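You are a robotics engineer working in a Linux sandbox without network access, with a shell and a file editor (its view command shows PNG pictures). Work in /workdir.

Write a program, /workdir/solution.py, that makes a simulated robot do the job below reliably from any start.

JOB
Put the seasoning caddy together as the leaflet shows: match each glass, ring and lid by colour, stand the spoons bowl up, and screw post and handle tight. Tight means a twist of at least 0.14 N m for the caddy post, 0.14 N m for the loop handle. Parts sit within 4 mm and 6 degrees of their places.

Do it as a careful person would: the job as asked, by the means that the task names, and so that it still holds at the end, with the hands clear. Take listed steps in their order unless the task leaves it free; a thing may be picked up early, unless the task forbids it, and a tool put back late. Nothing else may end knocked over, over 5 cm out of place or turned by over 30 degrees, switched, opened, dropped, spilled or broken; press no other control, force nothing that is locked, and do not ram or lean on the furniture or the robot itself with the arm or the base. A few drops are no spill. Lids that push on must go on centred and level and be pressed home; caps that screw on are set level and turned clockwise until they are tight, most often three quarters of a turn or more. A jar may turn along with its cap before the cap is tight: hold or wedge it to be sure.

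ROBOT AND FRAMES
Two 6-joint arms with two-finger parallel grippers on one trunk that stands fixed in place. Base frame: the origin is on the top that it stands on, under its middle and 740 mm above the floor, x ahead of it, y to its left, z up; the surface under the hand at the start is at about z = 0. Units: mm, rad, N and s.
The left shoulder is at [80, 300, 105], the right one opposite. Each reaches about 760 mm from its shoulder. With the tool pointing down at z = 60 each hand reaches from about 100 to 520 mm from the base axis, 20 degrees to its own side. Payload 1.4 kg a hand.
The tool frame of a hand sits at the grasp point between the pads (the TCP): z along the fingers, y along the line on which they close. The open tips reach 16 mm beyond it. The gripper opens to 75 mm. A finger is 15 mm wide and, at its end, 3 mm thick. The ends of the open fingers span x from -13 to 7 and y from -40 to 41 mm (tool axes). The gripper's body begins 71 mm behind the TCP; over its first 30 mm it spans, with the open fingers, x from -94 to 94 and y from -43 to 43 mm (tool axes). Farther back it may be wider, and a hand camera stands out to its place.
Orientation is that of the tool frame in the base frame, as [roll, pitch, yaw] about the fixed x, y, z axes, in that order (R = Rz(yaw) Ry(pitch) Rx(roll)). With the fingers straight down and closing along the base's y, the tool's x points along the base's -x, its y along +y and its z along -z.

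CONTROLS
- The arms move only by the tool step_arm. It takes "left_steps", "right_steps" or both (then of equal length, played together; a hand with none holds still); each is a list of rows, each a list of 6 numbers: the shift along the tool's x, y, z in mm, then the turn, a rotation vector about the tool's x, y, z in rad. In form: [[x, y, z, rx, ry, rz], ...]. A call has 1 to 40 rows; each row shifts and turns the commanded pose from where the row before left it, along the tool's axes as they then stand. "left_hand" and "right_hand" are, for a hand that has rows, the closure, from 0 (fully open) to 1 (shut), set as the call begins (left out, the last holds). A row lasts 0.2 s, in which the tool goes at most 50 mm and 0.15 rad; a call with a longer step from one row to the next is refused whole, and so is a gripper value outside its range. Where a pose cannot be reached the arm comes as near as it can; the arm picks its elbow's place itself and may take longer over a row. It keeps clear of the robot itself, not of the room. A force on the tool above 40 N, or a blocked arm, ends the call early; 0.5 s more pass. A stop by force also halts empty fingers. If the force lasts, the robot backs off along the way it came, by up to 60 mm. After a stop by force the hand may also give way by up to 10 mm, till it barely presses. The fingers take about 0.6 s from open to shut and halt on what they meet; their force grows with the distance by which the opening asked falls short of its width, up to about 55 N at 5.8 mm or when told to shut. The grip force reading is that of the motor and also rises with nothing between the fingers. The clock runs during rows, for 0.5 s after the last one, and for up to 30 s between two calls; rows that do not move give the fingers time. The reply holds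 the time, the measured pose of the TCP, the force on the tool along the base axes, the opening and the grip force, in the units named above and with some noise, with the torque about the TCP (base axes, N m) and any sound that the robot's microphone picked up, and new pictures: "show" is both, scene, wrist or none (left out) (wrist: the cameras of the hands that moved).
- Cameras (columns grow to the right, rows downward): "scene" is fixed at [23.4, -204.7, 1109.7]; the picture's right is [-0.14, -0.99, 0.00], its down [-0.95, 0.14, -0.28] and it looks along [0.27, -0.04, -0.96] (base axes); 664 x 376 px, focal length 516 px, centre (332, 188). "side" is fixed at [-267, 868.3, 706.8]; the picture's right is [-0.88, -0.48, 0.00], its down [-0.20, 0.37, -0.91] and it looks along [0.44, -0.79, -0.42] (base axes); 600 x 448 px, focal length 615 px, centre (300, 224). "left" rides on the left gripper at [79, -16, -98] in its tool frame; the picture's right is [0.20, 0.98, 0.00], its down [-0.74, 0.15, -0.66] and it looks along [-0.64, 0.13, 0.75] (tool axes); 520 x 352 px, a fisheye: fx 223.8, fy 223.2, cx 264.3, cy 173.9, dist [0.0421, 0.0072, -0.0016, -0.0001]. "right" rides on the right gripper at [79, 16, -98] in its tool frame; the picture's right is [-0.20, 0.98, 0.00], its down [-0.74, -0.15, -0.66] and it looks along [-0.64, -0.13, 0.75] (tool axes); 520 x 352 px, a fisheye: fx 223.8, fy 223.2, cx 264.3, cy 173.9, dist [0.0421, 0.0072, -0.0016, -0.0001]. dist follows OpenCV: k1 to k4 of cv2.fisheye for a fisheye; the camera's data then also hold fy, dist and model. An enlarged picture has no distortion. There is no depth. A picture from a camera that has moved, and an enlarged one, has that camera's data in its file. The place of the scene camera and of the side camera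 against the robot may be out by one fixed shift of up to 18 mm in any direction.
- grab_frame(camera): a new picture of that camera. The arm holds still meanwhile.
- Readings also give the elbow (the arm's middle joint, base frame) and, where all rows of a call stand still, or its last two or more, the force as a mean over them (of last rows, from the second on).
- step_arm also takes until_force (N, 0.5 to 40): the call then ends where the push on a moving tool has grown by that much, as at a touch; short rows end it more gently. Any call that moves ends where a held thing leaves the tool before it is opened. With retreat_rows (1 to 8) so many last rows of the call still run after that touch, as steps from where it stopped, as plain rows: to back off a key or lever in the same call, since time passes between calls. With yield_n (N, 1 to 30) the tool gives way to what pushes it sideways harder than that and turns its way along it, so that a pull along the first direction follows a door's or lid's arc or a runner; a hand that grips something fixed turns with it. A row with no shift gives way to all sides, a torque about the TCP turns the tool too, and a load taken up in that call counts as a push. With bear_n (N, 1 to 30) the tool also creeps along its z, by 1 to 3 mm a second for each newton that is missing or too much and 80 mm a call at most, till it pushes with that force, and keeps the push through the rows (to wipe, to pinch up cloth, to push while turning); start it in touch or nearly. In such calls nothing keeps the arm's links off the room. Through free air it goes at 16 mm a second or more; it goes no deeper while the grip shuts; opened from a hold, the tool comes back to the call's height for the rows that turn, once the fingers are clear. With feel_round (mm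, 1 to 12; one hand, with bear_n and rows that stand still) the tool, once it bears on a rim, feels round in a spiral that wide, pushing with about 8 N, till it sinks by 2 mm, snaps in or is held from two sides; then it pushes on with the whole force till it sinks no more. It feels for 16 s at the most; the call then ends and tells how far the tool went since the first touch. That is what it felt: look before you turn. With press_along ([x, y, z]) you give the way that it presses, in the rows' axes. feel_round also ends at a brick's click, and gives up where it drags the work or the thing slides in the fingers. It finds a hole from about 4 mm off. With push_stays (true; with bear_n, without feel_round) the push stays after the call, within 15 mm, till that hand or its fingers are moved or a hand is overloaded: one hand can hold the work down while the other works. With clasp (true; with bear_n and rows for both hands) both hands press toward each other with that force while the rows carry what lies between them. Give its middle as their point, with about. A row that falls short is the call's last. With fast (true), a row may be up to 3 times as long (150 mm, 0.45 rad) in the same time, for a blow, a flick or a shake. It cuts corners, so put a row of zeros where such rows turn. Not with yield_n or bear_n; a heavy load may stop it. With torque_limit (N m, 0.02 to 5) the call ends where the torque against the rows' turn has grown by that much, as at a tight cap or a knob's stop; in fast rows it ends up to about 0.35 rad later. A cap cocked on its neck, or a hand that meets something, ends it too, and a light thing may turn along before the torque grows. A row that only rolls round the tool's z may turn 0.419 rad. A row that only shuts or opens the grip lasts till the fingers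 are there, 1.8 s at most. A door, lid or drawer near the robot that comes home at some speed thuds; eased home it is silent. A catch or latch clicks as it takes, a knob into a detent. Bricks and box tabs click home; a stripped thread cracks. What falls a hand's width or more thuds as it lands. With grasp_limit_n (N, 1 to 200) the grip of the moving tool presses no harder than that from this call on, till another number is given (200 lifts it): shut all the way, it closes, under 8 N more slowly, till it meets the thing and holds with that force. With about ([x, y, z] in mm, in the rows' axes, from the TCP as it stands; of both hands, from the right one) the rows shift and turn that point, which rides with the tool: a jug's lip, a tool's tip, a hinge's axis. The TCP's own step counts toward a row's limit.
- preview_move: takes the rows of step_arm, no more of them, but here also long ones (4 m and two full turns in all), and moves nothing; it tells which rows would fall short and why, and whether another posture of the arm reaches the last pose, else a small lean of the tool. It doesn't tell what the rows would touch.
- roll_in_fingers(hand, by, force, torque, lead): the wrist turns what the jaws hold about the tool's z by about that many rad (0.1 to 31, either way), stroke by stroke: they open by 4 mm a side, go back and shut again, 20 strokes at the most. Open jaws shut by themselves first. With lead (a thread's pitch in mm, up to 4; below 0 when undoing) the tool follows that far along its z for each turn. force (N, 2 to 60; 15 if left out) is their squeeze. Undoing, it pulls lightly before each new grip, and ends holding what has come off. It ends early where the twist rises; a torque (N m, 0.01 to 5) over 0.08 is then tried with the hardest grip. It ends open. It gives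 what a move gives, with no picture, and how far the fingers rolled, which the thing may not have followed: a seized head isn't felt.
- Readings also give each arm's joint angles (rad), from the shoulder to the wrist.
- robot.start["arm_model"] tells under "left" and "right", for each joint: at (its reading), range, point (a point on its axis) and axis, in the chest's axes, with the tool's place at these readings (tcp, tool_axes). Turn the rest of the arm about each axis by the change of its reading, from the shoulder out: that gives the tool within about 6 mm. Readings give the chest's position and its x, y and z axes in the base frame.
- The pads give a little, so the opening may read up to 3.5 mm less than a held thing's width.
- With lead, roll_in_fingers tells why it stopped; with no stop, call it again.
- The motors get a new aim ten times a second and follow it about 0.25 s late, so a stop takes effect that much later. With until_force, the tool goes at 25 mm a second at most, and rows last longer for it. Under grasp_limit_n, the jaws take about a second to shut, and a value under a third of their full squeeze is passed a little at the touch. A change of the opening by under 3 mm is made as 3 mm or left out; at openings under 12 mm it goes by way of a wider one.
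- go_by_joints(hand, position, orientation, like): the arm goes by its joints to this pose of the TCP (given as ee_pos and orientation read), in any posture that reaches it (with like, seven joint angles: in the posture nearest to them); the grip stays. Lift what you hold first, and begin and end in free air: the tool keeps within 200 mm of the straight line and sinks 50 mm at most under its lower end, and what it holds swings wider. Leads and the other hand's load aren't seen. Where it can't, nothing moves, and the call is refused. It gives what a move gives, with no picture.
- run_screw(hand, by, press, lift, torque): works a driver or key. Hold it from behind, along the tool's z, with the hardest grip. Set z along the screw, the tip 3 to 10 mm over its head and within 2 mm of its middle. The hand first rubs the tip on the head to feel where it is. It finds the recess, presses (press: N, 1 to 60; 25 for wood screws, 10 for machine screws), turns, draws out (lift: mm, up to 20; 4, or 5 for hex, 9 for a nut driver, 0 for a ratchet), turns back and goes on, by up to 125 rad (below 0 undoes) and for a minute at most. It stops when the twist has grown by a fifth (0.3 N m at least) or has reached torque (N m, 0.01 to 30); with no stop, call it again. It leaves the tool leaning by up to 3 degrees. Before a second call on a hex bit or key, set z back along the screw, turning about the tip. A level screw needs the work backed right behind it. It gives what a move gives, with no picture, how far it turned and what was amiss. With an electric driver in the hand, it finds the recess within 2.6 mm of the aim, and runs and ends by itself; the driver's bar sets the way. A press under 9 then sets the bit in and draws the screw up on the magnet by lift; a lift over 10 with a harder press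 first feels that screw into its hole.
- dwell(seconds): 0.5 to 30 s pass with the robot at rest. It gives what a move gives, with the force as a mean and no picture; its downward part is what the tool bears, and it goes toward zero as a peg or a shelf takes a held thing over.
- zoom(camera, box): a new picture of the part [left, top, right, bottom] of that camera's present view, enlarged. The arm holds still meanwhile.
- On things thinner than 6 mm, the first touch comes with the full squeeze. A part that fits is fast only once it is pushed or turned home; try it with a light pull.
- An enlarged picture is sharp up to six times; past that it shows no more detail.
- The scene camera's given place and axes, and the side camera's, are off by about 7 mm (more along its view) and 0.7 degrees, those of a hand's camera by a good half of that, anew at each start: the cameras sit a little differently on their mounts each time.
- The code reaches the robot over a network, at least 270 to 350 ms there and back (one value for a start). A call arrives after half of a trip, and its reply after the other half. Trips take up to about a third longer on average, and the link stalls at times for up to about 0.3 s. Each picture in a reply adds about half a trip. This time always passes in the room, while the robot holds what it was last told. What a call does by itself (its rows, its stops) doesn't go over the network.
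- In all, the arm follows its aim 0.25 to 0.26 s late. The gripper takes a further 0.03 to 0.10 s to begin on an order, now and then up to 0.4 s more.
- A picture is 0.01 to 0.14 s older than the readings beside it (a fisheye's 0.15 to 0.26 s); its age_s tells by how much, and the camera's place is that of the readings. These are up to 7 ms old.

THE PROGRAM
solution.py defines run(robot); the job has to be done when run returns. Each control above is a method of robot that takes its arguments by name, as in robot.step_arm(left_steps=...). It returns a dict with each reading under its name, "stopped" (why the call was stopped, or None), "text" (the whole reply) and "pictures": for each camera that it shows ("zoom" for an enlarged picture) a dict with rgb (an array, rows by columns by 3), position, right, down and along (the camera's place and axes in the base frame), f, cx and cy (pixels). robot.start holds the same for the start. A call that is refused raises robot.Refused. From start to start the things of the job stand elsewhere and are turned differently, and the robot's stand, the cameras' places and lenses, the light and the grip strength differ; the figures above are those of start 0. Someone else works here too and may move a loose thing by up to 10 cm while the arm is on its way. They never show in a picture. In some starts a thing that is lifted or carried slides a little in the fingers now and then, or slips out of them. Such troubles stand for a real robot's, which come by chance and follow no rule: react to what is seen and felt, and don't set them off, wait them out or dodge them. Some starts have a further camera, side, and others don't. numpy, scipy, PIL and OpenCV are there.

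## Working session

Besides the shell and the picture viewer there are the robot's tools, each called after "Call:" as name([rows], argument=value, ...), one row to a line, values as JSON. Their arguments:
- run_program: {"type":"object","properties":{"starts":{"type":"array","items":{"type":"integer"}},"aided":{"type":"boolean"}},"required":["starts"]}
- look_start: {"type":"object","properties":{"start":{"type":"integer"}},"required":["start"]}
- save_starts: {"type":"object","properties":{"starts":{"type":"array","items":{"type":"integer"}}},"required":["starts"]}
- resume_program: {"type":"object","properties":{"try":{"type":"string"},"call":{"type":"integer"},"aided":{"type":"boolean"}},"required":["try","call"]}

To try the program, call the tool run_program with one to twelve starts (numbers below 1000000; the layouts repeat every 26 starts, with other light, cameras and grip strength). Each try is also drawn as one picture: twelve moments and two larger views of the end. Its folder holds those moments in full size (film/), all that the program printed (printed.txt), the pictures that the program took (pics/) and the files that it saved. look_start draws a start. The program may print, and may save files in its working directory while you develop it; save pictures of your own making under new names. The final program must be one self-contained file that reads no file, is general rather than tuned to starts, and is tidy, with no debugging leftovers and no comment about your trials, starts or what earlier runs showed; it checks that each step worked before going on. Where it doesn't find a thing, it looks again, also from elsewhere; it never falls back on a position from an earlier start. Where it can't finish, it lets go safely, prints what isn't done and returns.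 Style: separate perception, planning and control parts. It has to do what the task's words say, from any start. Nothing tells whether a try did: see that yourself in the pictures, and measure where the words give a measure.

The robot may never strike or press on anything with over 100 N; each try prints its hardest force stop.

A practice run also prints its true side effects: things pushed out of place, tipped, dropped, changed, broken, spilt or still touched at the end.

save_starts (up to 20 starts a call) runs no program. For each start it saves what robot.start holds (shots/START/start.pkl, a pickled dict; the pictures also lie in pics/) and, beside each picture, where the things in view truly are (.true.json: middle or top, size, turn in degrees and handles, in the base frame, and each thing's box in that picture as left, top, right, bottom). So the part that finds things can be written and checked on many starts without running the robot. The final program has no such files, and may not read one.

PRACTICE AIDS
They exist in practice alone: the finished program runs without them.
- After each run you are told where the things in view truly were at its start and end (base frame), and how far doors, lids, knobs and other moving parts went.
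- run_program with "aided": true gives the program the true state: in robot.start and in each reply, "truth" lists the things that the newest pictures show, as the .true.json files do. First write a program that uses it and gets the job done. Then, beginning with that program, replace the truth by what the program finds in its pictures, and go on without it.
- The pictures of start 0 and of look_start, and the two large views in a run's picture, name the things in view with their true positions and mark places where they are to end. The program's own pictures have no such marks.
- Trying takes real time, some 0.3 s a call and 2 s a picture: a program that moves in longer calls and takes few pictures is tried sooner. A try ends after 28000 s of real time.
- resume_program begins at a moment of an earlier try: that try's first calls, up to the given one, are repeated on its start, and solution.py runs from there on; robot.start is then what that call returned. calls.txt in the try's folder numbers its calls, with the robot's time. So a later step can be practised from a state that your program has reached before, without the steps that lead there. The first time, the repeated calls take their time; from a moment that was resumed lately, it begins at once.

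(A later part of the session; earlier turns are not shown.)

```bash
cd /workdir && cat src/60_control.py src/70_job.py
```

```text
# ======================================================================================
# Control
# ======================================================================================

EMPTY = 2.5


class OutOfReach(Trouble):
    """The arm could not get to a pose."""


def pose_distance(first, second):
    """Distance between poses in mm, with a turn counted by its arc at the arm's length."""
    step = step_between(first, second)
    return math.hypot(norm(step[:3]), 300 * norm(step[3:]))


class Arm:
    """Drives one arm. Poses given to it are true ones; command is the pose that the motors aim
    at, in terms of the readings."""

    FRICTION_BAND = np.array([0.22, 0.55, 0.5, 0.35, 0.3, 0.3]) * DEG
    STIFFNESS = np.array([100.0, 110.0, 110.0, 18.0, 14.0, 14.0])
    STILL = [0.0] * 6

    def __init__(self, robot, world, hand):
        self.robot, self.world, self.hand = robot, world, hand
        self.tool, self.reply = world.tools[hand], robot.start
        self.command, self.load, self.grip, self.bearing = self.tool.reading, None, None, 0.0

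    @property
    def pose(self):
        return self.tool.pose

    @property
    def opening(self):
        return self.reply[f"{self.hand}_opening"]

    def _step(self, rows, command, **options):
        """Plays rows that end at this command; gives the reason if they were cut short."""
        try:
            self.reply = self.robot.step_arm(**{f"{self.hand}_steps": rows}, **options)
        except self.robot.Refused as refusal:
            raise Trouble(f"a move of the {self.hand} arm was refused: {refusal}") from refusal
        self.tool.reading = read_pose(self.reply, self.hand)
        self.world.openings[self.hand] = self.opening
        stopped = self.reply["stopped"] or ("out of reach" in self.reply["text"] and "out of reach")
        self.command = self.tool.reading if stopped else command
        return stopped

    def _drive(self, commands, may_stop=False, **options):
        """Sends the rows that lead through these commands; tells whether a touch or twist that
        was asked for stopped them. Any other stop is trouble."""
        longest = np.array([48.0, 0.145]) * (3 if options.get("fast") else 1)
        kinematics, path = self.tool.kinematics, [self.command]
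        for command in commands:
            start = path[-1]
            step = step_between(start, kinematics.tool(kinematics.limited(command, 0.5 * DEG)))
            count = max(1, math.ceil((norm(step.reshape(2, 3)) / longest).max()))
            path += [start @ twist(step * (k + 1) / count) for k in range(count)]
        for first in range(0, len(path) - 1, 40):
            pairs = list(zip(path[first:first + 40], path[first + 1:]))
            rows = [step_between(*pair).round(5).tolist() for pair in pairs]
            stopped = self._step(rows, pairs[-1][1], **options)
            if stopped and "on the row's line" in self.reply["text"]:
                passed = [blend(*pair, share) for pair in pairs for share in np.linspace(0, 1, 9)]
                self.command = min(passed, key=lambda pose: pose_distance(pose, self.tool.reading))
            if self.load is not None and self.opening < EMPTY:
                raise Trouble(f"the {self.load.name} has slipped out of the fingers")
            if stopped and not (may_stop and "asked" in stopped):
                kind = OutOfReach if stopped == "out of reach" else Trouble
                raise kind(f"the {self.hand} arm was stopped: {stopped}")
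            if stopped:
                return True
        return False

    def _closure(self, opening):
        return {} if opening is None else {f"{self.hand}_hand": float(np.clip(1 - opening / 75, 0, 1))}

    def _command_for(self, pose, push=0.0):
        """The command under which the springy arm rests at a pose, carrying its load, bearing down
        as it is to and pushing straight down with this much more."""
        kinematics, weight = self.tool.kinematics, self.tool.payload - (self.bearing + push) / 9.81
        joints = kinematics.joints(self.tool.reading_for(pose))
        load = kinematics.weight_torques(joints, weight) - kinematics.weight_torques(joints, 0)
        return kinematics.tool(joints - load / self.STIFFNESS)

    def _timed(self, poses, speed, steady=False):
        """Commands, one for each row, along a path; unless steady, it starts and ends gently."""
        path = [self.command] + [self._command_for(pose) for pose in poses]
        lengths = [pose_distance(*pair) + 1e-6 for pair in zip(path, path[1:])]
        along = np.r_[0, np.cumsum(lengths)]
        count = math.ceil(along[-1] / (0.2 * speed) + 0.5)
        clock = np.arange(1, count + 1) / count
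        progress = clock if steady else clock - 0.4 * np.sin(2 * math.pi * clock) / (2 * math.pi)
        places = np.interp(progress * along[-1], along, np.arange(len(path)))
        index = np.minimum(places.astype(int), len(lengths) - 1)
        return [blend(path[k], path[k + 1], place - k) for k, place in zip(index, places)]

    def _tremor(self, command, rows):
        """Commands that shake the joints less and less, which takes out their friction."""
        kinematics = self.tool.kinematics
        swings = 2.4 * (1 - np.arange(rows + 1) / rows) * (-1)**np.arange(rows + 1)
        return list(kinematics.tool(kinematics.joints(command) + np.outer(swings, self.FRICTION_BAND)))

    def follow(self, poses, speed=150.0, opening=None, steady=False, **options):
        """Moves along true poses at about this speed (mm/s)."""
        return self._drive(self._timed(poses, speed, steady), **self._closure(opening), **options)

    def settle(self, poses, tolerance, speed=60.0, tries=2, rows=8, **options):
        """Moves along the poses and comes to rest exactly at the last one. Where the arm rests
        tells what it is really aiming at."""
        tip = GRIP_POINT if self.load is None else self.load.local[:3, 3]
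        for attempt in range(tries):
            approach = [] if attempt else self._timed(poses, speed)
            try:
                self._drive(approach + self._tremor(self._command_for(poses[-1]), rows), **options)
            except OutOfReach:
                if pose_distance(self.pose, poses[-1]) > 20:
                    raise
                self.follow(poses[-1:], 60.0)
                return
            error = apply(self.pose, tip) - apply(poses[-1], tip)
            self.command = blend(self.command, self._command_for(self.pose), 0.8 if norm(error) > 2 else 0.6)
            if norm(error[:2]) < tolerance and abs(error[2]) < 2.5:
                break

    def lower(self, pose):
        """Goes down to a pose, ready to stop at a touch, and makes up for the arm's trailing."""
        self.follow([shift(z=-1.5) @ pose], 25.0, until_force=12)
        trailing = self.pose[2, 3] - pose[2, 3]
        if trailing > 2.5:
            self._drive([shift(z=-min(trailing, 6)) @ self.command])

    def press(self, pose, force):
        """Goes down to a pose and pushes on from there, until it meets this force."""
        below = shift(z=-3) @ pose
        pushing = [self._command_for(below, push) for push in np.linspace(0, 6 + 1.5 * force, 8)[1:]]
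        self._drive(self._timed([pose, below], 25.0) + pushing, until_force=force, may_stop=True)

    def wiggle(self, pose, radius, push):
        """Pushes down while circling round a pose, to find a hole or to free a jam."""
        share = np.linspace(0, 1, 19)
        angle, out = 6 * math.pi * share, radius * np.minimum(1, 2.5 * np.minimum(share + 0.1, 1 - share))
        self._drive([self._command_for(place @ pose, push)
                     for place in shift(out * np.cos(angle), out * np.sin(angle))])

    def bear_down(self, pose, force):
        """Leans on what the fingers hold at this pose with about this force, until relax."""
        self.bearing = force
        self.follow([pose], 80.0)

    def relax(self):
        """Stops pushing on whatever the tool is touching."""
        self.bearing = 0.0
        if pose_distance(self.command, self.tool.reading) > 4:
            self._drive([blend(self.command, self.tool.reading, share) for share in (0.5, 0.9)])

    def open(self, opening):
        self._step([self.STILL], self.command, **self._closure(opening))

    def still_holds(self):
        """Lets the fingers go on shutting and tells whether anything is between them."""
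        self.open(0.0)
        return self.opening >= EMPTY

    def close(self, force):
        """Shuts the fingers with this force and gives the width between them."""
        self._step([self.STILL], self.command, grasp_limit_n=force, **self._closure(0))
        return self.opening


# ======================================================================================
# The job
# ======================================================================================

HARDEST_GRIP, STEADYING_FORCE, TIGHT_TWIST, MOST_TURNS, ATTEMPTS = 60.0, 15.0, 0.22, 7, 7


@dataclass
class Step:
    """One part to fit: where it goes, how hard it is gripped, and how, standing or lying."""
    part: Thing
    seat: Seat
    squeeze: float
    standing: tuple
    lying: tuple = None
    tried: list = field(default_factory=list)
    done: bool = False

    @property
    def grips(self):
        return self.lying if self.lying and is_lying(self.part.pose) else self.standing


def leaflet_steps(world):
    """The steps in the leaflet's order. Of like parts, those go first that have to go farthest
    from the arm beside them, so that the hand need not reach over the others."""
    foot, frame = world.foot, world.frame

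    def nearness(part, place):
        base = KINEMATICS["right" if part.pose[1, 3] < 0 else "left"].base[:2]
        return -norm(foot.pose[:2, 3] + frame.pose[:2, :2] @ place - base)

    def in_turn(parts):
        return sorted(RINGS, key=lambda colour: nearness(parts[colour], RINGS[colour]))

    caddy = (frame, foot)
    steps = [Step(frame, Seat(foot, (0, 0, FOOT_TOP), STUD_TOP - FOOT_TOP, spread(0.2, 0, 0, 2 * DEG), (foot,),
                              attitude=turn("z", yaw_of(frame.pose))), 45, (Grip(43.5, 27),)),
             Step(world.post, Seat(foot, (0, 0, FOOT_TOP + HUB_TOP), 12, spread(0.2, 0.6, 0.3 * DEG, 0), caddy,
                                   threaded=True), 45, (Grip(32, 22),))]
    steps += [Step(world.glasses[colour], Seat(frame, (*RINGS[colour], 0), RING_TOP, spread(0.6, 0), caddy, 1.2),
                   35, (Grip(58, 54),)) for colour in in_turn(world.glasses)]
    steps += [Step(world.lids[colour], Seat(world.glasses[colour], (0, 0, GLASS_TOP - PLUG_DEPTH), PLUG_DEPTH,
                                            spread(0.3, 0.6, 0.6 * DEG, 0), (*caddy, world.glasses[colour]), push=10),
                   30, (Grip(22, 19),)) for colour in in_turn(world.lids)]
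    steps += [Step(world.handle, Seat(world.post, (0, 0, POST_SHOULDER), 12, spread(0.2, 0.6, 0.6 * DEG, 3 * DEG),
                                      (*caddy, world.post), threaded=True),
                   45, (Grip(43, 58, math.pi / 2), Grip(43, 9, 0.0, 1.0)), (Grip(47, 58, math.pi / 2),))]
    tubes = sorted(TUBES, key=lambda tube: nearness(world.rack, tube))
    spoons = sorted(world.spoons, key=lambda spoon: -norm(spoon.pose[:2, 3]))
    by_the_handle = [Grip(65, 8.7, askew * DEG, (askew / 25)**2) for askew in (0, -18, 18, -34, 34)]
    steps += [Step(spoon, Seat(frame, (*tube, TUBE_FLOOR), TUBE_TOP - TUBE_FLOOR,
                               spread(0.4, 0.4, 1.2 * DEG, 8 * DEG), (*world.lids.values(), *caddy), drop=20),
                   25, by_the_handle, (Grip(52, 8.7, math.pi / 2, barred=(-20 * DEG, 52 * DEG)),))
              for spoon, tube in zip(spoons, tubes)]
    return steps


class Job:
    def __init__(self, robot):
        self.world = World(robot)
        self.planner = Planner(self.world)
        self.arms = {hand: Arm(robot, self.world, hand) for hand in HANDS}
        self.parked, self.steps = set(), []

    # ---- getting about and finding things ---------------------------------------------

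    def clear_view(self):
        """Lifts both hands from where they start and swings them out of the scene camera's view."""
        for hand, arm in self.arms.items():
            raised = self.planner.within_limits(hand, shift(z=30) @ arm.pose)
            high = shift(*raised[:2, 3], 230) @ attitude(heading_of(raised), 25 * DEG)
            arm.follow([raised, *self.planner.route(hand, self.planner.within_limits(hand, high),
                                                    self.planner.parking(hand))])
            self.world.calibrate_camera(hand)
            self.parked.add(hand)

    def park(self, arm):
        if arm.hand not in self.parked:
            arm.settle(self.planner.route(arm.hand, arm.pose, self.planner.parking(arm.hand)), 10.0, 180, rows=4)
            self.parked.add(arm.hand)

    def travel(self, arm, pose, opening=None):
        for other in self.arms.values():
            if other is not arm:
                self.park(other)
        self.parked.discard(arm.hand)
        arm.follow(self.planner.route(arm.hand, arm.pose, pose, arm.load),
                   180 if arm.load is None else 100, opening)

    def look_around(self, wanted):
        """Goes on searching while any of these things is missing: with an arm moved, which may
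        have hidden it from the scene camera, and with the camera of that hand."""
        eye = self.world.cameras["scene"].pose[:3, 3]
        hands = sorted(HANDS, key=lambda hand: norm(eye - KINEMATICS[hand].base))
        for index, hand in itertools.product(range(3), hands):
            for camera in ("scene", hand):
                if all(thing.sure for thing in wanted):
                    return
                if camera == "scene":
                    self.travel(self.arms[hand], self.planner.viewpoints(hand)[index], 75.0)
                self.world.survey(camera)

    @staticmethod
    def doubt(thing):
        thing.sure = False
        raise Trouble(f"the {thing.name} is not seen where it should be")

    # ---- taking a part ----------------------------------------------------------------

    def gripping(self, part, pick, lift=0.0):
        """Tool pose for taking a part as it is now estimated, raised by a lift."""
        headings = pick.grip.headings(part.pose)
        heading = pick.heading + (0 if headings is None else wrap(headings[0] - pick.heading, math.pi))
        pose = shift(z=lift) @ grip_pose(pick.grip.place(part.pose), heading, pick.tilt)
        return self.planner.within_limits(pick.hand, pose)

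    def sight(self, arm, part):
        """Looks at a part and at what it stands on."""
        if not self.world.look(arm.hand, *part.chain()[::-1])[-1]:
            self.doubt(part)

    def overlook(self, part, pick):
        """Looks at a part from a little way off."""
        arm, opening = self.arms[pick.hand], pick.grip.pick_opening
        over = self.gripping(part, pick, pick.grip.overhang(part, part.pose))
        self.travel(arm, self.planner.lookout(arm.hand, over, opening, 80), opening)
        self.sight(arm, part)

    def approach(self, part, pick):
        """Brings the open fingers down round a part, looking twice on the way."""
        self.overlook(part, pick)
        arm, top = self.arms[pick.hand], pick.grip.overhang(part, part.pose)
        arm.settle(self.planner.route(arm.hand, arm.pose, self.gripping(part, pick, top + 12)), 2.0, 100)
        self.sight(arm, part)
        if norm(arm.pose[:2, 3] - self.gripping(part, pick)[:2, 3]) > 4:
            arm.follow([self.gripping(part, pick, top + 8)], 40)
        if pick.grip.place(part.pose)[2] > LOWEST_GRIP + 3:
            arm.lower(self.gripping(part, pick))
        else:
            arm.press(self.gripping(part, pick, -5), 4)
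            arm.relax()
        print("grip error", step_between(self.gripping(part, pick), arm.pose))

    def shut(self, arm, part, grip, squeeze):
        width = arm.close(squeeze)
        print("width", width, arm.reply[f"{arm.hand}_finger_force"])
        if not -4.5 < width - grip.width < 3:
            part.sure = False
            raise Trouble(f"the fingers shut to {width:.0f} mm on the {part.name}")

    def take(self, step, pick):
        part, arm = step.part, self.arms[pick.hand]
        print("pick", part.name, pick.hand, pick.grip, round(pick.heading / DEG), round(pick.tilt / DEG), round(pick.cost, 1))
        step.tried.append(pick)
        self.approach(part, pick)
        self.shut(arm, part, pick.grip, step.squeeze)
        lift = max(45.0, step.seat.depth + 10 if part.parent is step.seat.base else 0.0)
        self.world.gripped(arm.hand, part, aligns=pick.grip.direction is not None)
        arm.load, arm.grip = part, pick.grip
        arm.follow(self.planner.within_limits(arm.hand, shift(z=np.linspace(0, lift, 5)[1:]) @ arm.pose), 50)
        self.world.look(arm.hand, part)
        return arm

    # ---- setting a part down ----------------------------------------------------------

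    @staticmethod
    def holding(arm, seat, spin, height):
        """Tool pose that holds the load this far over its seat."""
        return seat.pose(spin, height) @ inverse(arm.load.local)

    def inspect(self, arm, seat, part):
        """Measures how far a part is from its seat. A held part may be hidden."""
        *landmarks, seen = self.world.look(arm.hand, *seat.landmarks, part)
        if False in landmarks and True not in landmarks:
            self.doubt(seat.base.chain()[-1])
        if not seen and not part.held:
            self.doubt(part)
        offset = part.pose[:3, 3] - seat.position
        print("offset", offset, "slant %.1f" % (slant_of(part.pose) / DEG), "force", arm.reply[f"{arm.hand}_contact_force"])
        return offset

    def line_up(self, arm, seat, spin):
        self.travel(arm, self.planner.hover(arm.hand, arm.load, seat, spin))
        self.inspect(arm, seat, arm.load)
        for _ in range(4):
            if self.planner.reach(arm.hand, self.holding(arm, seat, spin, seat.depth + 5)) < 0:
                raise Trouble(f"the {arm.load.name} cannot be held upright over its place")
            arm.settle([self.holding(arm, seat, spin, seat.depth + 5)], seat.tolerance)
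            offset = self.inspect(arm, seat, arm.load)
            if norm(offset[:2]) < 1.3 * seat.tolerance and slant_of(
                    inverse(seat.pose(spin)) @ arm.load.pose) < 2.5 * DEG:
                return

    def insert(self, arm, seat, spin):
        """Brings the load down into its seat, feeling round for the way in where it stops short."""
        home = seat.drop + THREAD_START * seat.threaded
        for more, radius in ((0, 0), (2, 2.5), (5, 4.5)):
            if radius:
                arm.wiggle(self.holding(arm, seat, spin, height - 3), radius, 3.0)
            if seat.drop:
                arm.follow([self.holding(arm, seat, spin, home - 3)], 25, until_force=5 + more, may_stop=True)
            else:
                arm.press(self.holding(arm, seat, spin, home), seat.push + more)
            height = self.inspect(arm, seat, arm.load)[2]
            print("pressed to %.1f" % height)
            if height < home + (6 if seat.drop else 2.5) or seat.base is None:
                return
        raise Trouble(f"the {arm.load.name} stops {height - home:.0f} mm short of its place")

    def withdraw(self, arm, part, grip):
        """Lifts the open fingers clear of a part."""
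        lifts = np.linspace(5, grip.overhang(part, part.pose) + 25, 5)
        arm.follow(self.planner.within_limits(arm.hand, shift(z=lifts) @ arm.pose), 60)

    def release(self, arm, seat):
        part = arm.load
        arm.relax()
        arm.open(arm.grip.release_opening)
        arm.load = None
        self.world.let_go(arm.hand, part, seat)
        self.withdraw(arm, part, arm.grip)
        self.inspect(arm, seat, part)

    def set_down(self, arm, seats):
        """Puts the load on the first of these seats to which the hand can bring it."""
        for seat in itertools.islice(seats, 16):
            spin = self.planner.spin(arm.hand, arm.load, arm.grip, seat)
            if spin is not None:
                self.line_up(arm, seat, spin)
                self.insert(arm, seat, spin)
                return self.release(arm, seat)
        raise Trouble(f"there is no place for the {arm.load.name}")

    def bring(self, step):
        """Brings a part to its seat or, if no hand can, to a better place on the table."""
        part, seat = step.part, step.seat
        arm = next((arm for arm in self.arms.values() if arm.load is part), None)
        if arm is None:
            pick = self.planner.pick(part, part.pose, step.grips, seat, step.tried)
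            if pick is None:
                pick, seat = self.planner.detour(part, step.grips, seat, step.tried)
            if not part.sure:
                step.tried.append(pick)
                return self.overlook(part, pick)
            arm = self.take(step, pick)
        self.set_down(arm, itertools.chain([seat], self.planner.table_seats(part)))

    # ---- screwing ---------------------------------------------------------------------

    @staticmethod
    def regrip(step, swing):
        """The grip and heading that leave the most room for turning."""
        def heading(grip):
            suited = grip.headings(step.part.pose)
            return swing.first + (0 if suited is None else 0.1 - (swing.first + 0.1 - suited[0]) % math.pi)

        grip = max(step.standing, key=heading)
        return grip, heading(grip)

    @staticmethod
    def round_about(part, grip, start, end):
        """Tool poses about a part's axis from one (heading, tilt) to another."""
        headings, tilts = np.linspace(start, end, 2 + int(norm(np.subtract(end, start)) / (5 * DEG))).T
        return grip_pose(grip.place(part.pose), headings, tilts)

    def stroke(self, step, swing, stance, speed):
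        """Goes back round a part with open fingers, grips it and turns it clockwise. Gives the
        angle turned, the stance at the end, and whether the twist stopped it."""
        part, arm, (grip, heading) = step.part, self.arms[swing.entry.hand], self.regrip(step, swing)
        arm.settle(self.round_about(part, grip, stance, (heading, swing.tilt)), 3.0, 400,
                   tries=1, rows=4, fast=True)
        self.shut(arm, part, grip, HARDEST_GRIP)
        before = heading_of(arm.pose)
        path = self.round_about(part, grip, (heading, swing.tilt), (swing.last, swing.tilt))
        weight = 9.81 * sum(thing.mass for thing in self.world.things if self.world.foot in thing.chain())
        arm.bear_down(path[0], max(3.0, STEADYING_FORCE - weight))
        print("bearing", arm.reply[f"{arm.hand}_contact_force"], arm.reply[f"{arm.hand}_wrist_torque"])
        stopped = arm.follow(path, speed, torque_limit=TIGHT_TWIST, may_stop=True, steady=True)
        turned = 1 - wrap(heading_of(arm.pose) - before + 1)
        print("stroke turned %.0f" % (turned / DEG), stopped, "torque", arm.reply[f"{arm.hand}_wrist_torque"], "force", arm.reply[f"{arm.hand}_contact_force"])
        arm.relax()
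        arm.open(swing.entry.grip.pick_opening)
        self.world.screwed(part, turned)
        return turned, (heading - turned, swing.tilt), stopped

    def screw(self, step):
        """Turns a seated part until the twist has twice stopped the hand, with the part right down."""
        part, swing = step.part, self.planner.swing(step.part, step.standing, set(HANDS) - self.parked)
        print("swing", swing.entry.hand, np.array([swing.tilt, swing.first, swing.last, swing.entry.heading, swing.entry.tilt]) / DEG)
        arm, grip = self.arms[swing.entry.hand], swing.entry.grip
        entry, stance = (swing.entry.heading, swing.entry.tilt), (swing.entry.heading, swing.tilt)
        self.approach(part, swing.entry)
        arm.follow(self.round_about(part, grip, entry, stance))
        snug, tight, total = False, False, 0.0
        while not tight and total < MOST_TURNS * 2 * math.pi:
            turned, stance, stopped = self.stroke(step, swing, stance, 100 if snug else 210)
            down = self.inspect(arm, step.seat, part)[2] < 1.5
            snug, tight = stopped and down, stopped and down and snug and turned < 30 * DEG
            total += max(turned, 1.0)
        back = (swing.entry.heading, swing.tilt)
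        arm.follow([*self.round_about(part, grip, stance, back), *self.round_about(part, grip, back, entry)], 200)
        self.withdraw(arm, part, grip)
        if not tight:
            raise Trouble(f"the {part.name} does not get tight")

    # ---- the whole job ----------------------------------------------------------------

    def back_off(self, arm, seat):
        """Takes the hand up from whatever it was doing; it keeps a load that it still has."""
        if arm.load is not None and not arm.still_holds():
            self.world.lose(arm.hand, arm.load, seat)
            arm.load = None
        arm.relax()
        if arm.load is None:
            arm.open(min(75.0, arm.opening + 16))
        rise = self.planner.rise(arm.hand, arm.pose, arm.load)
        arm.follow(rise, 60)

    def recover(self, step):
        """After trouble: gets the hands clear and finds out anew where things are."""
        for arm in [arm for arm in self.arms.values() if arm.hand not in self.parked]:
            self.back_off(arm, step.seat)
            if arm.load is None:
                self.park(arm)
            elif self.world.missing():
                self.travel(arm, self.planner.aside(arm.hand, arm.pose, arm.load))
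            else:
                return
        self.world.survey()
        if len(step.tried) > 2 and not step.part.held:
            self.look_around([step.part])

    def defer_fallen(self, step):
        """A spoon that has fallen over waits for the last tube, which is the easiest to get at."""
        for other in self.steps:
            if (other.part.shape is step.part.shape is SPOON and is_lying(step.part.pose) and not step.part.held
                    and not other.done and not is_lying(other.part.pose)):
                step.part, other.part, step.tried = other.part, step.part, []

    def perform(self, step):
        """Fits one part, starting over after each trouble."""
        troubled = False
        for _ in range(ATTEMPTS):
            try:
                if troubled:
                    self.recover(step)
                troubled = False
                self.defer_fallen(step)
                if not step.seat.holds(step.part):
                    self.bring(step)
                if step.seat.holds(step.part):
                    if step.seat.threaded:
                        checkpoint("screw")
                        self.screw(step)
                    self.world.secured(step.part)
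                    step.done = True
                    return
            except Trouble as trouble:
                print(f"Trouble: {trouble}.")
                troubled = True
        raise Trouble(f"the {step.part.name} could not be fitted")

    def begin(self):
        self.clear_view()
        self.world.survey()
        needed = [thing for thing in self.world.things if thing is not self.world.leaflet]
        self.look_around(needed)
        for thing in needed:
            if not thing.found:
                raise Trouble(f"the {thing.name} is not found")
        self.steps = leaflet_steps(self.world)

    def review(self):
        """Looks the caddy over. A part on which nothing rests and which is not seen in its place
        counts as not done."""
        world = self.world
        unseen = [step for step in self.steps if all(thing.parent is not step.part for thing in world.things)]
        for hand in sorted(HANDS, key=self.parked.__contains__):
            for pose in self.planner.overviews(hand):
                if unseen:
                    self.travel(self.arms[hand], pose, 75.0)
                    seen = world.look(hand, world.foot, world.frame, *(step.part for step in unseen))[2:]
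                    unseen = [step for step, there in zip(unseen, seen)
                              if not (there and step.seat.holds(step.part))]
        for step in unseen:
            step.done = step.part.sure = False

    def assemble(self):
        self.begin()
        for step in self.steps:
            self.perform(step)
        self.review()
        for step in self.steps:
            if not step.done:
                self.perform(step)

    def stand_down(self, arm):
        """Puts down whatever a hand still holds and takes the hand away."""
        for _ in range(3):
            try:
                if arm.hand not in self.parked:
                    self.back_off(arm, None)
                    if arm.load is not None:
                        self.set_down(arm, self.planner.table_seats(arm.load))
                    self.park(arm)
            except Trouble as trouble:
                print(f"Trouble: {trouble}.")


def run(robot):
    job = Job(robot)
    try:
        job.assemble()
    except Trouble as trouble:
        print(f"Giving up: {trouble}.")
    for arm in job.arms.values():
        job.stand_down(arm)
    undone = [step.part.name for step in job.steps if not step.done] if job.steps else ["everything"]
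    print(f"Not done: {', '.join(undone)}." if undone else "The caddy is assembled.")
```

```bash
cd /workdir && cat exp/drop.py; cat exp/full.py; cat devhooks.py; cat build.py; cat lg.sh; cat tmp/ck.py; cat dev.py; ls runs | tail -30
```

```text
DROP={'post','loop handle','lid','spoon'}
def install_drops(job):
    rng=np.random.default_rng(int(abs(job.world.foot.pose[0,3])*100)%9973);dropped=DEV.setdefault('dropped',set())
    follow=Arm.follow
    def hooked(arm,poses,speed=150.,opening=None,**kw):
        p=arm.load
        if p is not None and speed==100 and not kw and any(k in p.name for k in DROP) and p.name not in dropped and not RESUME:
            dropped.add(p.name);far=[k for k in range(1,len(poses)-4) if norm(apply(poses[k+2]@p.local,p.shape.centre)[:2]-job.world.foot.pose[:2,3])>135]
            if far:
                k=int(rng.choice(far));follow(arm,poses[:k+1],speed);arm.load=None
                follow(arm,poses[k:k+4],speed,min(75,arm.opening+14),steady=True);arm.open(0.);arm.load=p
                print('DROPPED',p.name,'at',apply(p.pose,p.shape.centre));checkpoint('dropped '+p.name)
                raise Trouble('dropped on purpose')
        return follow(arm,poses,speed,opening,**kw)
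    Arm.follow=hooked
_scene_view=World.scene_view
def saving_scene_view(w):
    v=_scene_view(w);n=DEV['robot'].n
    cv2.imwrite(f'mosaic_{n:04d}.png',v.rgb[...,::-1])
    with open(f'pre_{n:04d}.pkl','wb') as f:
        pickle.dump((n,DEV['start0']),f);DevPickler(f).dump(DEV['job'])
    pickle.dump(dict(lens=vars(v.lens),table=v.table,truth=DEV['robot'].truth),open(f'mosaic_{n:04d}.pkl','wb'))
    return v
World.scene_view=saving_scene_view
def run(robot):
    job=dev_begin(robot)
    try:
        if not RESUME:
            job.begin();s=job.steps;lid=[x for x in s[6:10] if x.seat.base is s[2].part][0]
            job.steps=[s[0],s[1],s[2],lid,s[10],s[11],s[13]]
            for x in job.steps[-2:]: x.seat.landmarks=(lid.part,job.world.frame,job.world.foot)
        install_drops(job)
        screw=Job.screw;Job.screw=lambda job,step:screw(job,step) if step.part is job.world.post else None
        for k,step in enumerate(job.steps):
            if not step.done:
                checkpoint(f'{k} {step.part.name}')
                try:
                    if RESUME and any(a.load is not None for a in job.arms.values()): job.recover(step)
                    job.perform(step)
                except Trouble:
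                    print(traceback.format_exc())
                    for arm in job.arms.values(): job.stand_down(arm)
        for arm in job.arms.values(): job.stand_down(arm)
        checkpoint('end')
    except Exception: print(traceback.format_exc())
    finally: dev_end()
FIRST,LAST=0,99
def run(robot):
    job=dev_begin(robot)
    try:
        try:
            if not RESUME: job.begin()
            for k,step in enumerate(job.steps):
                if FIRST<=k<=LAST and not step.done:
                    checkpoint(f'{k} {step.part.name}');job.perform(step)
            if LAST>=15:
                checkpoint('review');job.review()
                for step in job.steps:
                    if not step.done: print('REVIEW FAILED',step.part.name);job.perform(step)
        except Trouble: print(traceback.format_exc())
        for arm in job.arms.values(): job.stand_down(arm)
        checkpoint('end')
    except Exception: print(traceback.format_exc())
    finally: dev_end()


# ---------------- dev hooks (not part of the final program) ----------------
import pickle, time, os, sys, traceback
np.set_printoptions(precision=2, suppress=True, linewidth=200)
class DevRobot:
    def __init__(s, robot): s.r=robot; s.start=robot.start; s.Refused=robot.Refused; s.n=0; s.truth={}; s.last=robot.start; s.clock=0
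    def __getattr__(s, name):
        f=getattr(s.r,name)
        def call(**kw):
            t0=time.time();cpu=t0-DEV.get('t1',t0);s.n+=1; r=f(**kw); s.last=r; c0=s.clock; s.clock=r.get('clock',s.clock);DEV['t1']=time.time()
            for h in HANDS:
                if h+'_steps' in kw or kw.get('hand')==h:
                    a=DEV['job'].arms[h];rd=read_pose(r,h)
                    info=f"{h} rows {len(kw.get(h+'_steps',[]))} { {k:v for k,v in kw.items() if 'steps' not in k} } pos {rd[:3,3]} lag {rd[:3,3]-a.command[:3,3]} F {r[h+'_contact_force']} M {r[h+'_wrist_torque']} open {r[h+'_opening']}";break
            else: info=kw.get('camera','')
            if name=='step_arm':
                with open('steps.pkl','ab') as g: pickle.dump(dict(n=s.n,hand=h,kw=kw,before=a.command,payload=a.tool.payload,bearing=a.bearing,reply={k:v for k,v in r.items() if k not in('pictures','truth')}),g)
            with open('trace.txt','a') as g: g.write(f"{s.n} {name} clock {s.clock} dt {s.clock-c0:.1f} real {DEV['t1']-t0:.1f} cpu {cpu:.1f} {info}\n")
            for line in r.get('text','').split('\n'):
                if not line.startswith(('left_','right_','clock','chest','truth')) and 'joints allow' not in line and name not in ('zoom','grab_frame'): print(f'   [{s.n}] TEXT',line[:300])
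            for k in r:
                if 'sound' in k or 'heard' in k or 'micro' in k: print(f'   [{s.n}] SOUND',k,r[k])
            s.note(r)
            return r
        return call
    def note(s,r):
        if 'truth' in r and r.get('pictures'): s.truth=r['truth']
DEV={}
def dev_overlay(view,items,others):
    im=view.rgb.copy()
    for shape,pose in items:
        e=visible_edges(view.lens,shape,pose,[o for o in others if o[0] is not shape],5)
        if not len(e.points): continue
        o,w=match_edges(view,e,1.3)
        for p,ww,oo in zip(e.pixels,w,o): cv2.circle(im,tuple(int(v) for v in p*16-8),11,(255,0,255) if ww>.06 and abs(oo)<1.3 else (0,0,0),-1,cv2.LINE_AA,4)
    return im
def dev_truth(thing):
    alias={'red glass':'chilli','white glass':'sugar','yellow glass':'fish','green glass':'vinegar'}
    n=alias.get(thing.name,thing.name.split()[0] if 'spoon ' in thing.name and 'rack' not in thing.name else thing.name)
    ts=[t for t in DEV['robot'].truth if n in t['name']]
    if not ts: return ''
    half={'foot':40,'ring frame':26,'post':32,'loop handle':39}.get(thing.name,38 if 'glass' in thing.name else 14.5 if 'lid' in thing.name else 57.5)
    c=apply(thing.pose,[0,0,half]);t=min(ts,key=lambda t:norm(c-t['centre']))
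    return f"T{np.array(t['centre']).astype(int)} y{t['yaw']:.0f} t{t['tilt']:.0f} err{(c-t['centre']).round(1)}"
_fit_shape=fit_shape
def fit_shape(view,shape,expected,cov,scene):
    f=_fit_shape(view,shape,expected,cov,scene);DEV.setdefault('fits',[]).append((f,expected,cov,scene,shape));return f
_ca=colour_agreement
def colour_agreement(*a):
    v=_ca(*a);DEV.setdefault('cas',[]).append(v);return v
_ta=table_around
def table_around(*a):
    v=_ta(*a);DEV.setdefault('tas',[]).append(v);return v
_print=print
def print(*a):
    with open('log.txt','a') as f: _print(*a,file=f)
def dev_wrap(name):
    orig=getattr(World,name)
    def wrapped(self,cam,view,thing,*a):
        DEV['fits']=[];DEV['cas']=[];DEV['tas']=[];before=thing.pose;t0=time.time();ok=orig(self,cam,view,thing,*a);n=DEV['robot'].n
        if DEV['fits']:
            f,exp,cov,scene,shape=max(DEV['fits'],key=lambda x:x[0].quality);d=step_between(exp,f.pose)
            print(f"   [{n}] {name} {cam} {thing.name}: {'ok' if ok else 'NO' if ok is False else 'hid'} q",' '.join('%.2f'%x[0].quality for x in DEV['fits']),*(['c',np.array(DEV['cas']),'a',np.array(DEV['tas'])] if DEV['cas'] else []),'d',(thing.pose[:3,:3]@d[:3]).round(1),(d[3:]/DEG).round(1),'m%.0f'%(d@np.linalg.solve(cov,d)),'slant %.1f'%(slant_of(thing.pose)/DEG),dev_truth(thing))
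            if DEV.get('view') is not view: DEV['view']=view;DEV['im']=view.rgb.copy()
            v=View.__new__(View);v.__dict__=dict(view.__dict__,rgb=DEV['im']);DEV['im']=dev_overlay(v,[(shape,f.pose)],scene)
            cv2.imwrite(f'v{n:04d}.jpg',DEV['im'][::-1,::-1,::-1] if cam in HANDS else DEV['im'][...,::-1],[1,88])
            DEV.setdefault('cases',[]).append(dict(n=n,name=thing.name,cam=cam,ok=ok,lens=vars(view.lens),table=view.table,exp=exp,cov=cov,pose=f.pose,q=f.quality,opening=self.openings.get(cam),mount=self.cameras[cam].local,
                camera=self.cameras[cam].pose,reading=self.tools[cam].reading if cam in HANDS else None,poses={t.name:t.pose for t in self.things if t.found},truth=DEV['robot'].truth))
        else: print(f"   [{n}] {name} {cam} {thing.name}: no candidates")
        return ok
    setattr(World,name,wrapped)
dev_wrap('measure');dev_wrap('search')
class DevPickler(pickle.Pickler):
    def persistent_id(s,o):
        if isinstance(o,DevRobot): return ('robot',)
        if isinstance(o,type) and o.__name__ in globals() and globals()[o.__name__] is o: return ('class',o.__name__)
        if isinstance(o,Shape): return ('shape',[t.name for t in DEV['job'].world.things if t.shape is o][0])
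        if isinstance(o,dict) and 'pictures' in o: return ('reply',{k:v for k,v in o.items() if k!='pictures'})
class DevUnpickler(pickle.Unpickler):
    def persistent_load(s,p):
        if p[0]=='robot': return DEV['robot']
        if p[0]=='class': return globals()[p[1]]
        if p[0]=='reply': return p[1]
        if 'fresh' not in DEV: DEV['fresh']=World(type('R',(),{'start':DEV['start0']})())
        return [t.shape for t in DEV['fresh'].things if t.name==p[1]][0]
def checkpoint(label):
    r=DEV['robot'];print(f'== checkpoint {label} at call {r.n}, clock {r.clock}, real {time.time()-DEV["t0"]:.0f}')
    with open(f'ck_{r.n:04d}.pkl','wb') as f:
        pickle.dump((r.n,DEV['start0']),f);DevPickler(f).dump(DEV['job'])
def dev_begin(robot):
    DEV.clear();DEV['robot']=r=DevRobot(robot);DEV['t0']=time.time();DEV['start0']=robot.start
    if RESUME:
        import io,base64,zlib
        f=io.BytesIO(zlib.decompress(base64.b64decode(RESUME)));r.n,DEV['start0']=pickle.load(f);DEV['job']=DevUnpickler(f).load()
    else: DEV['job']=Job(r)
    return DEV['job']
def dev_end():
    pickle.dump(DEV.get('cases',[]),open('cases.pkl','wb'));print('real time %.0f'%(time.time()-DEV['t0']))
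"""python3 build.py final | dev [exp file] [checkpoint file]"""
import sys,glob,base64,zlib
s=''.join(open(f).read() for f in sorted(glob.glob('/workdir/src/*.py')))
if sys.argv[1]=='dev':
    s+=open('/workdir/devhooks.py').read()
    ck=[a for a in sys.argv[2:] if a.endswith('.pkl')]
    s+='RESUME=%r\n'%(base64.b64encode(zlib.compress(open(ck[0],'rb').read())).decode() if ck else None)
    s+=open(([a for a in sys.argv[2:] if a.endswith('.py')]+['/workdir/exp/full.py'])[0]).read()
open('/workdir/solution.py','w').write(s);compile(s,'solution.py','exec');print(len(s.splitlines()),'lines')
#!/bin/bash
# lg.sh run from_call to_call [extra exclude regex]: compact log between checkpoints
awk -v a=$2 -v b=$3 '{ if (match($0,/\[[0-9]+\] /)) n=substr($0,RSTART+1,RLENGTH-3)+0; else if (match($0,/at call [0-9]+/)) n=substr($0,RSTART+8,RLENGTH-8)+0; if (n>=a && n<=b) print }' runs/$1/log.txt | grep -v -E "measure scene .*: (ok|hid)|SOUND|^  File|^    [a-z^]|^bearing|changed by as much|${4:-zzzz}" | sed -E 's/Grip\(height=([0-9.]+), width=([0-9.]+).*\)\)/G\1,\2/; s/ +/ /g; s/\[ /[/g; s/ \]/]/g; s/measure //; s/ok q/q/; s/ force \[.*//; s/ slant / s/' | cut -c1-${W:-170}
import os;os.environ['OMP_NUM_THREADS']=os.environ['OPENBLAS_NUM_THREADS']='1'
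exec(open('dev.py').read())
_p=print
exec(open('devhooks.py').read());print=_p
def loadck(f):
    DEV.clear();DEV['robot']=None;g=open(f,'rb');n,DEV['start0']=pickle.load(g);DEV['job']=DevUnpickler(g).load();return DEV['job']
import pickle,glob,time,sys,json
from mont import mont
def loadsrc(g,upto='99'):
    for f in sorted(glob.glob('/workdir/src/*.py')):
        if f.split('/')[-1][:2]<=upto: exec(compile(open(f).read(),f,'exec'),g)
def load(run,name='log.pkl'): return pickle.load(open(f'/workdir/runs/{run}/{name}','rb'))
loadsrc(globals())
np.set_printoptions(precision=2, suppress=True, linewidth=170)
def truth(r,name): return [t for t in r['truth'] if name in t['name']]
def overlay(view,items,scene=(),scale=1,flip=False):
    im=cv2.resize(view.rgb,None,fx=scale,fy=scale,interpolation=cv2.INTER_CUBIC)
    for shape,pose in items:
        e=visible_edges(view.lens,shape,pose,[s for s in scene if s[0] is not shape])
        if not len(e.points): continue
        o,w=match_edges(view,e,1.3)
        for p,ww,oo in zip(e.pixels,w,o): cv2.circle(im,tuple((p*scale*16-8).astype(int)),12,(255,0,255) if ww>.06 and abs(oo)<1.2 else (0,0,0),-1,cv2.LINE_AA,4)
    return im[::-1,::-1].copy() if flip else im
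def mkview(p): return View(p['rgb'],Lens.of(p),table_tone(p['rgb']))
from scipy.spatial import cKDTree
def bundle(items,make,g,free,rounds=5,tol=2.5):
    """items: dicts view,pose,prior(cov),exp(pose),scene,arg"""
    for rd in range(rounds):
        acc={};ng=len(free);H=np.eye(ng)*.05;B=np.zeros(ng);back=[];res=[];t=max(1.3,tol*.75**rd)
        for it in items:
            v=it['view'];sh=make(g,it.get('arg'));e=visible_edges(v.lens,sh,it['pose'],it['scene'],3)
            s,w=match_edges(v,e,t);J=np.c_[edge_motion(v.lens,e,it['pose']),np.ones(len(s))];G=[]
            def disp(sh2):
                e2=visible_edges(v.lens,sh2,it['pose'],it['scene'],1.)
                d,j=cKDTree(np.c_[e2.pixels,e2.normals*6]).query(np.c_[e.pixels,e.normals*6])
                return np.where(d<2.5,((e2.pixels[j]-e.pixels)*(e.normals+e2.normals[j])/2).sum(1),np.nan)
            d0=disp(sh)
            for k in free: G.append((disp(make({**g,k:g[k]+.15},it.get('arg')))-d0)/.15)
            G=np.array(G).T;ok=np.isfinite(G).all(1);G=np.nan_to_num(G)
            w=w*ok/(1+(s/(.7*t))**2)/.5**2/4
            P=np.zeros((7,7));P[:6,:6]=np.linalg.inv(it['prior']);P[6,6]=1/.2**2
            a=acc.setdefault(it.get('group',id(it)),[P,0,-P@np.r_[step_between(it['exp'],it['pose']),0]])
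            a[0]=a[0]+J.T@(J*w[:,None]);a[1]=a[1]+J.T@(G*w[:,None]);a[2]=a[2]+J.T@(w*s);H+=G.T@(G*w[:,None]);B+=G.T@(w*s);res.append(s[w>.03])
        for a in acc.values(): a[0]=np.linalg.inv(a[0]);H-=a[1].T@a[0]@a[1];B-=a[1].T@a[0]@a[2]
        back=[acc[it.get('group',id(it))] for it in items]
        d=np.linalg.solve(H,B);g={**g,**{k:g[k]+x for k,x in zip(free,d)}}
        for it,(Hj,JG,Js) in zip(items,back): it['pose']=it['pose']@twist((Hj@(Js-JG@d))[:6])
        print('med res %.2f'%np.median(np.abs(np.concatenate(res))),' '.join(f'{k}={g[k]:.2f}({x:.2f})' for k,x in zip(free,np.sqrt(np.diag(np.linalg.inv(H))))))
    return g
010_start2
010_start3
010_start5
010_start8
011_start3
012_start3
013_start3
014_start3
014_start4
015_start3
016_start3
017_start0
017_start1
017_start2
017_start3
018_start2
019_start0
019_start1
019_start4
019_start8
020_start0
020_start1
021_start1
021_start12
021_start2
021_start6
022_start0
022_start12
022_start3
022_start5
```

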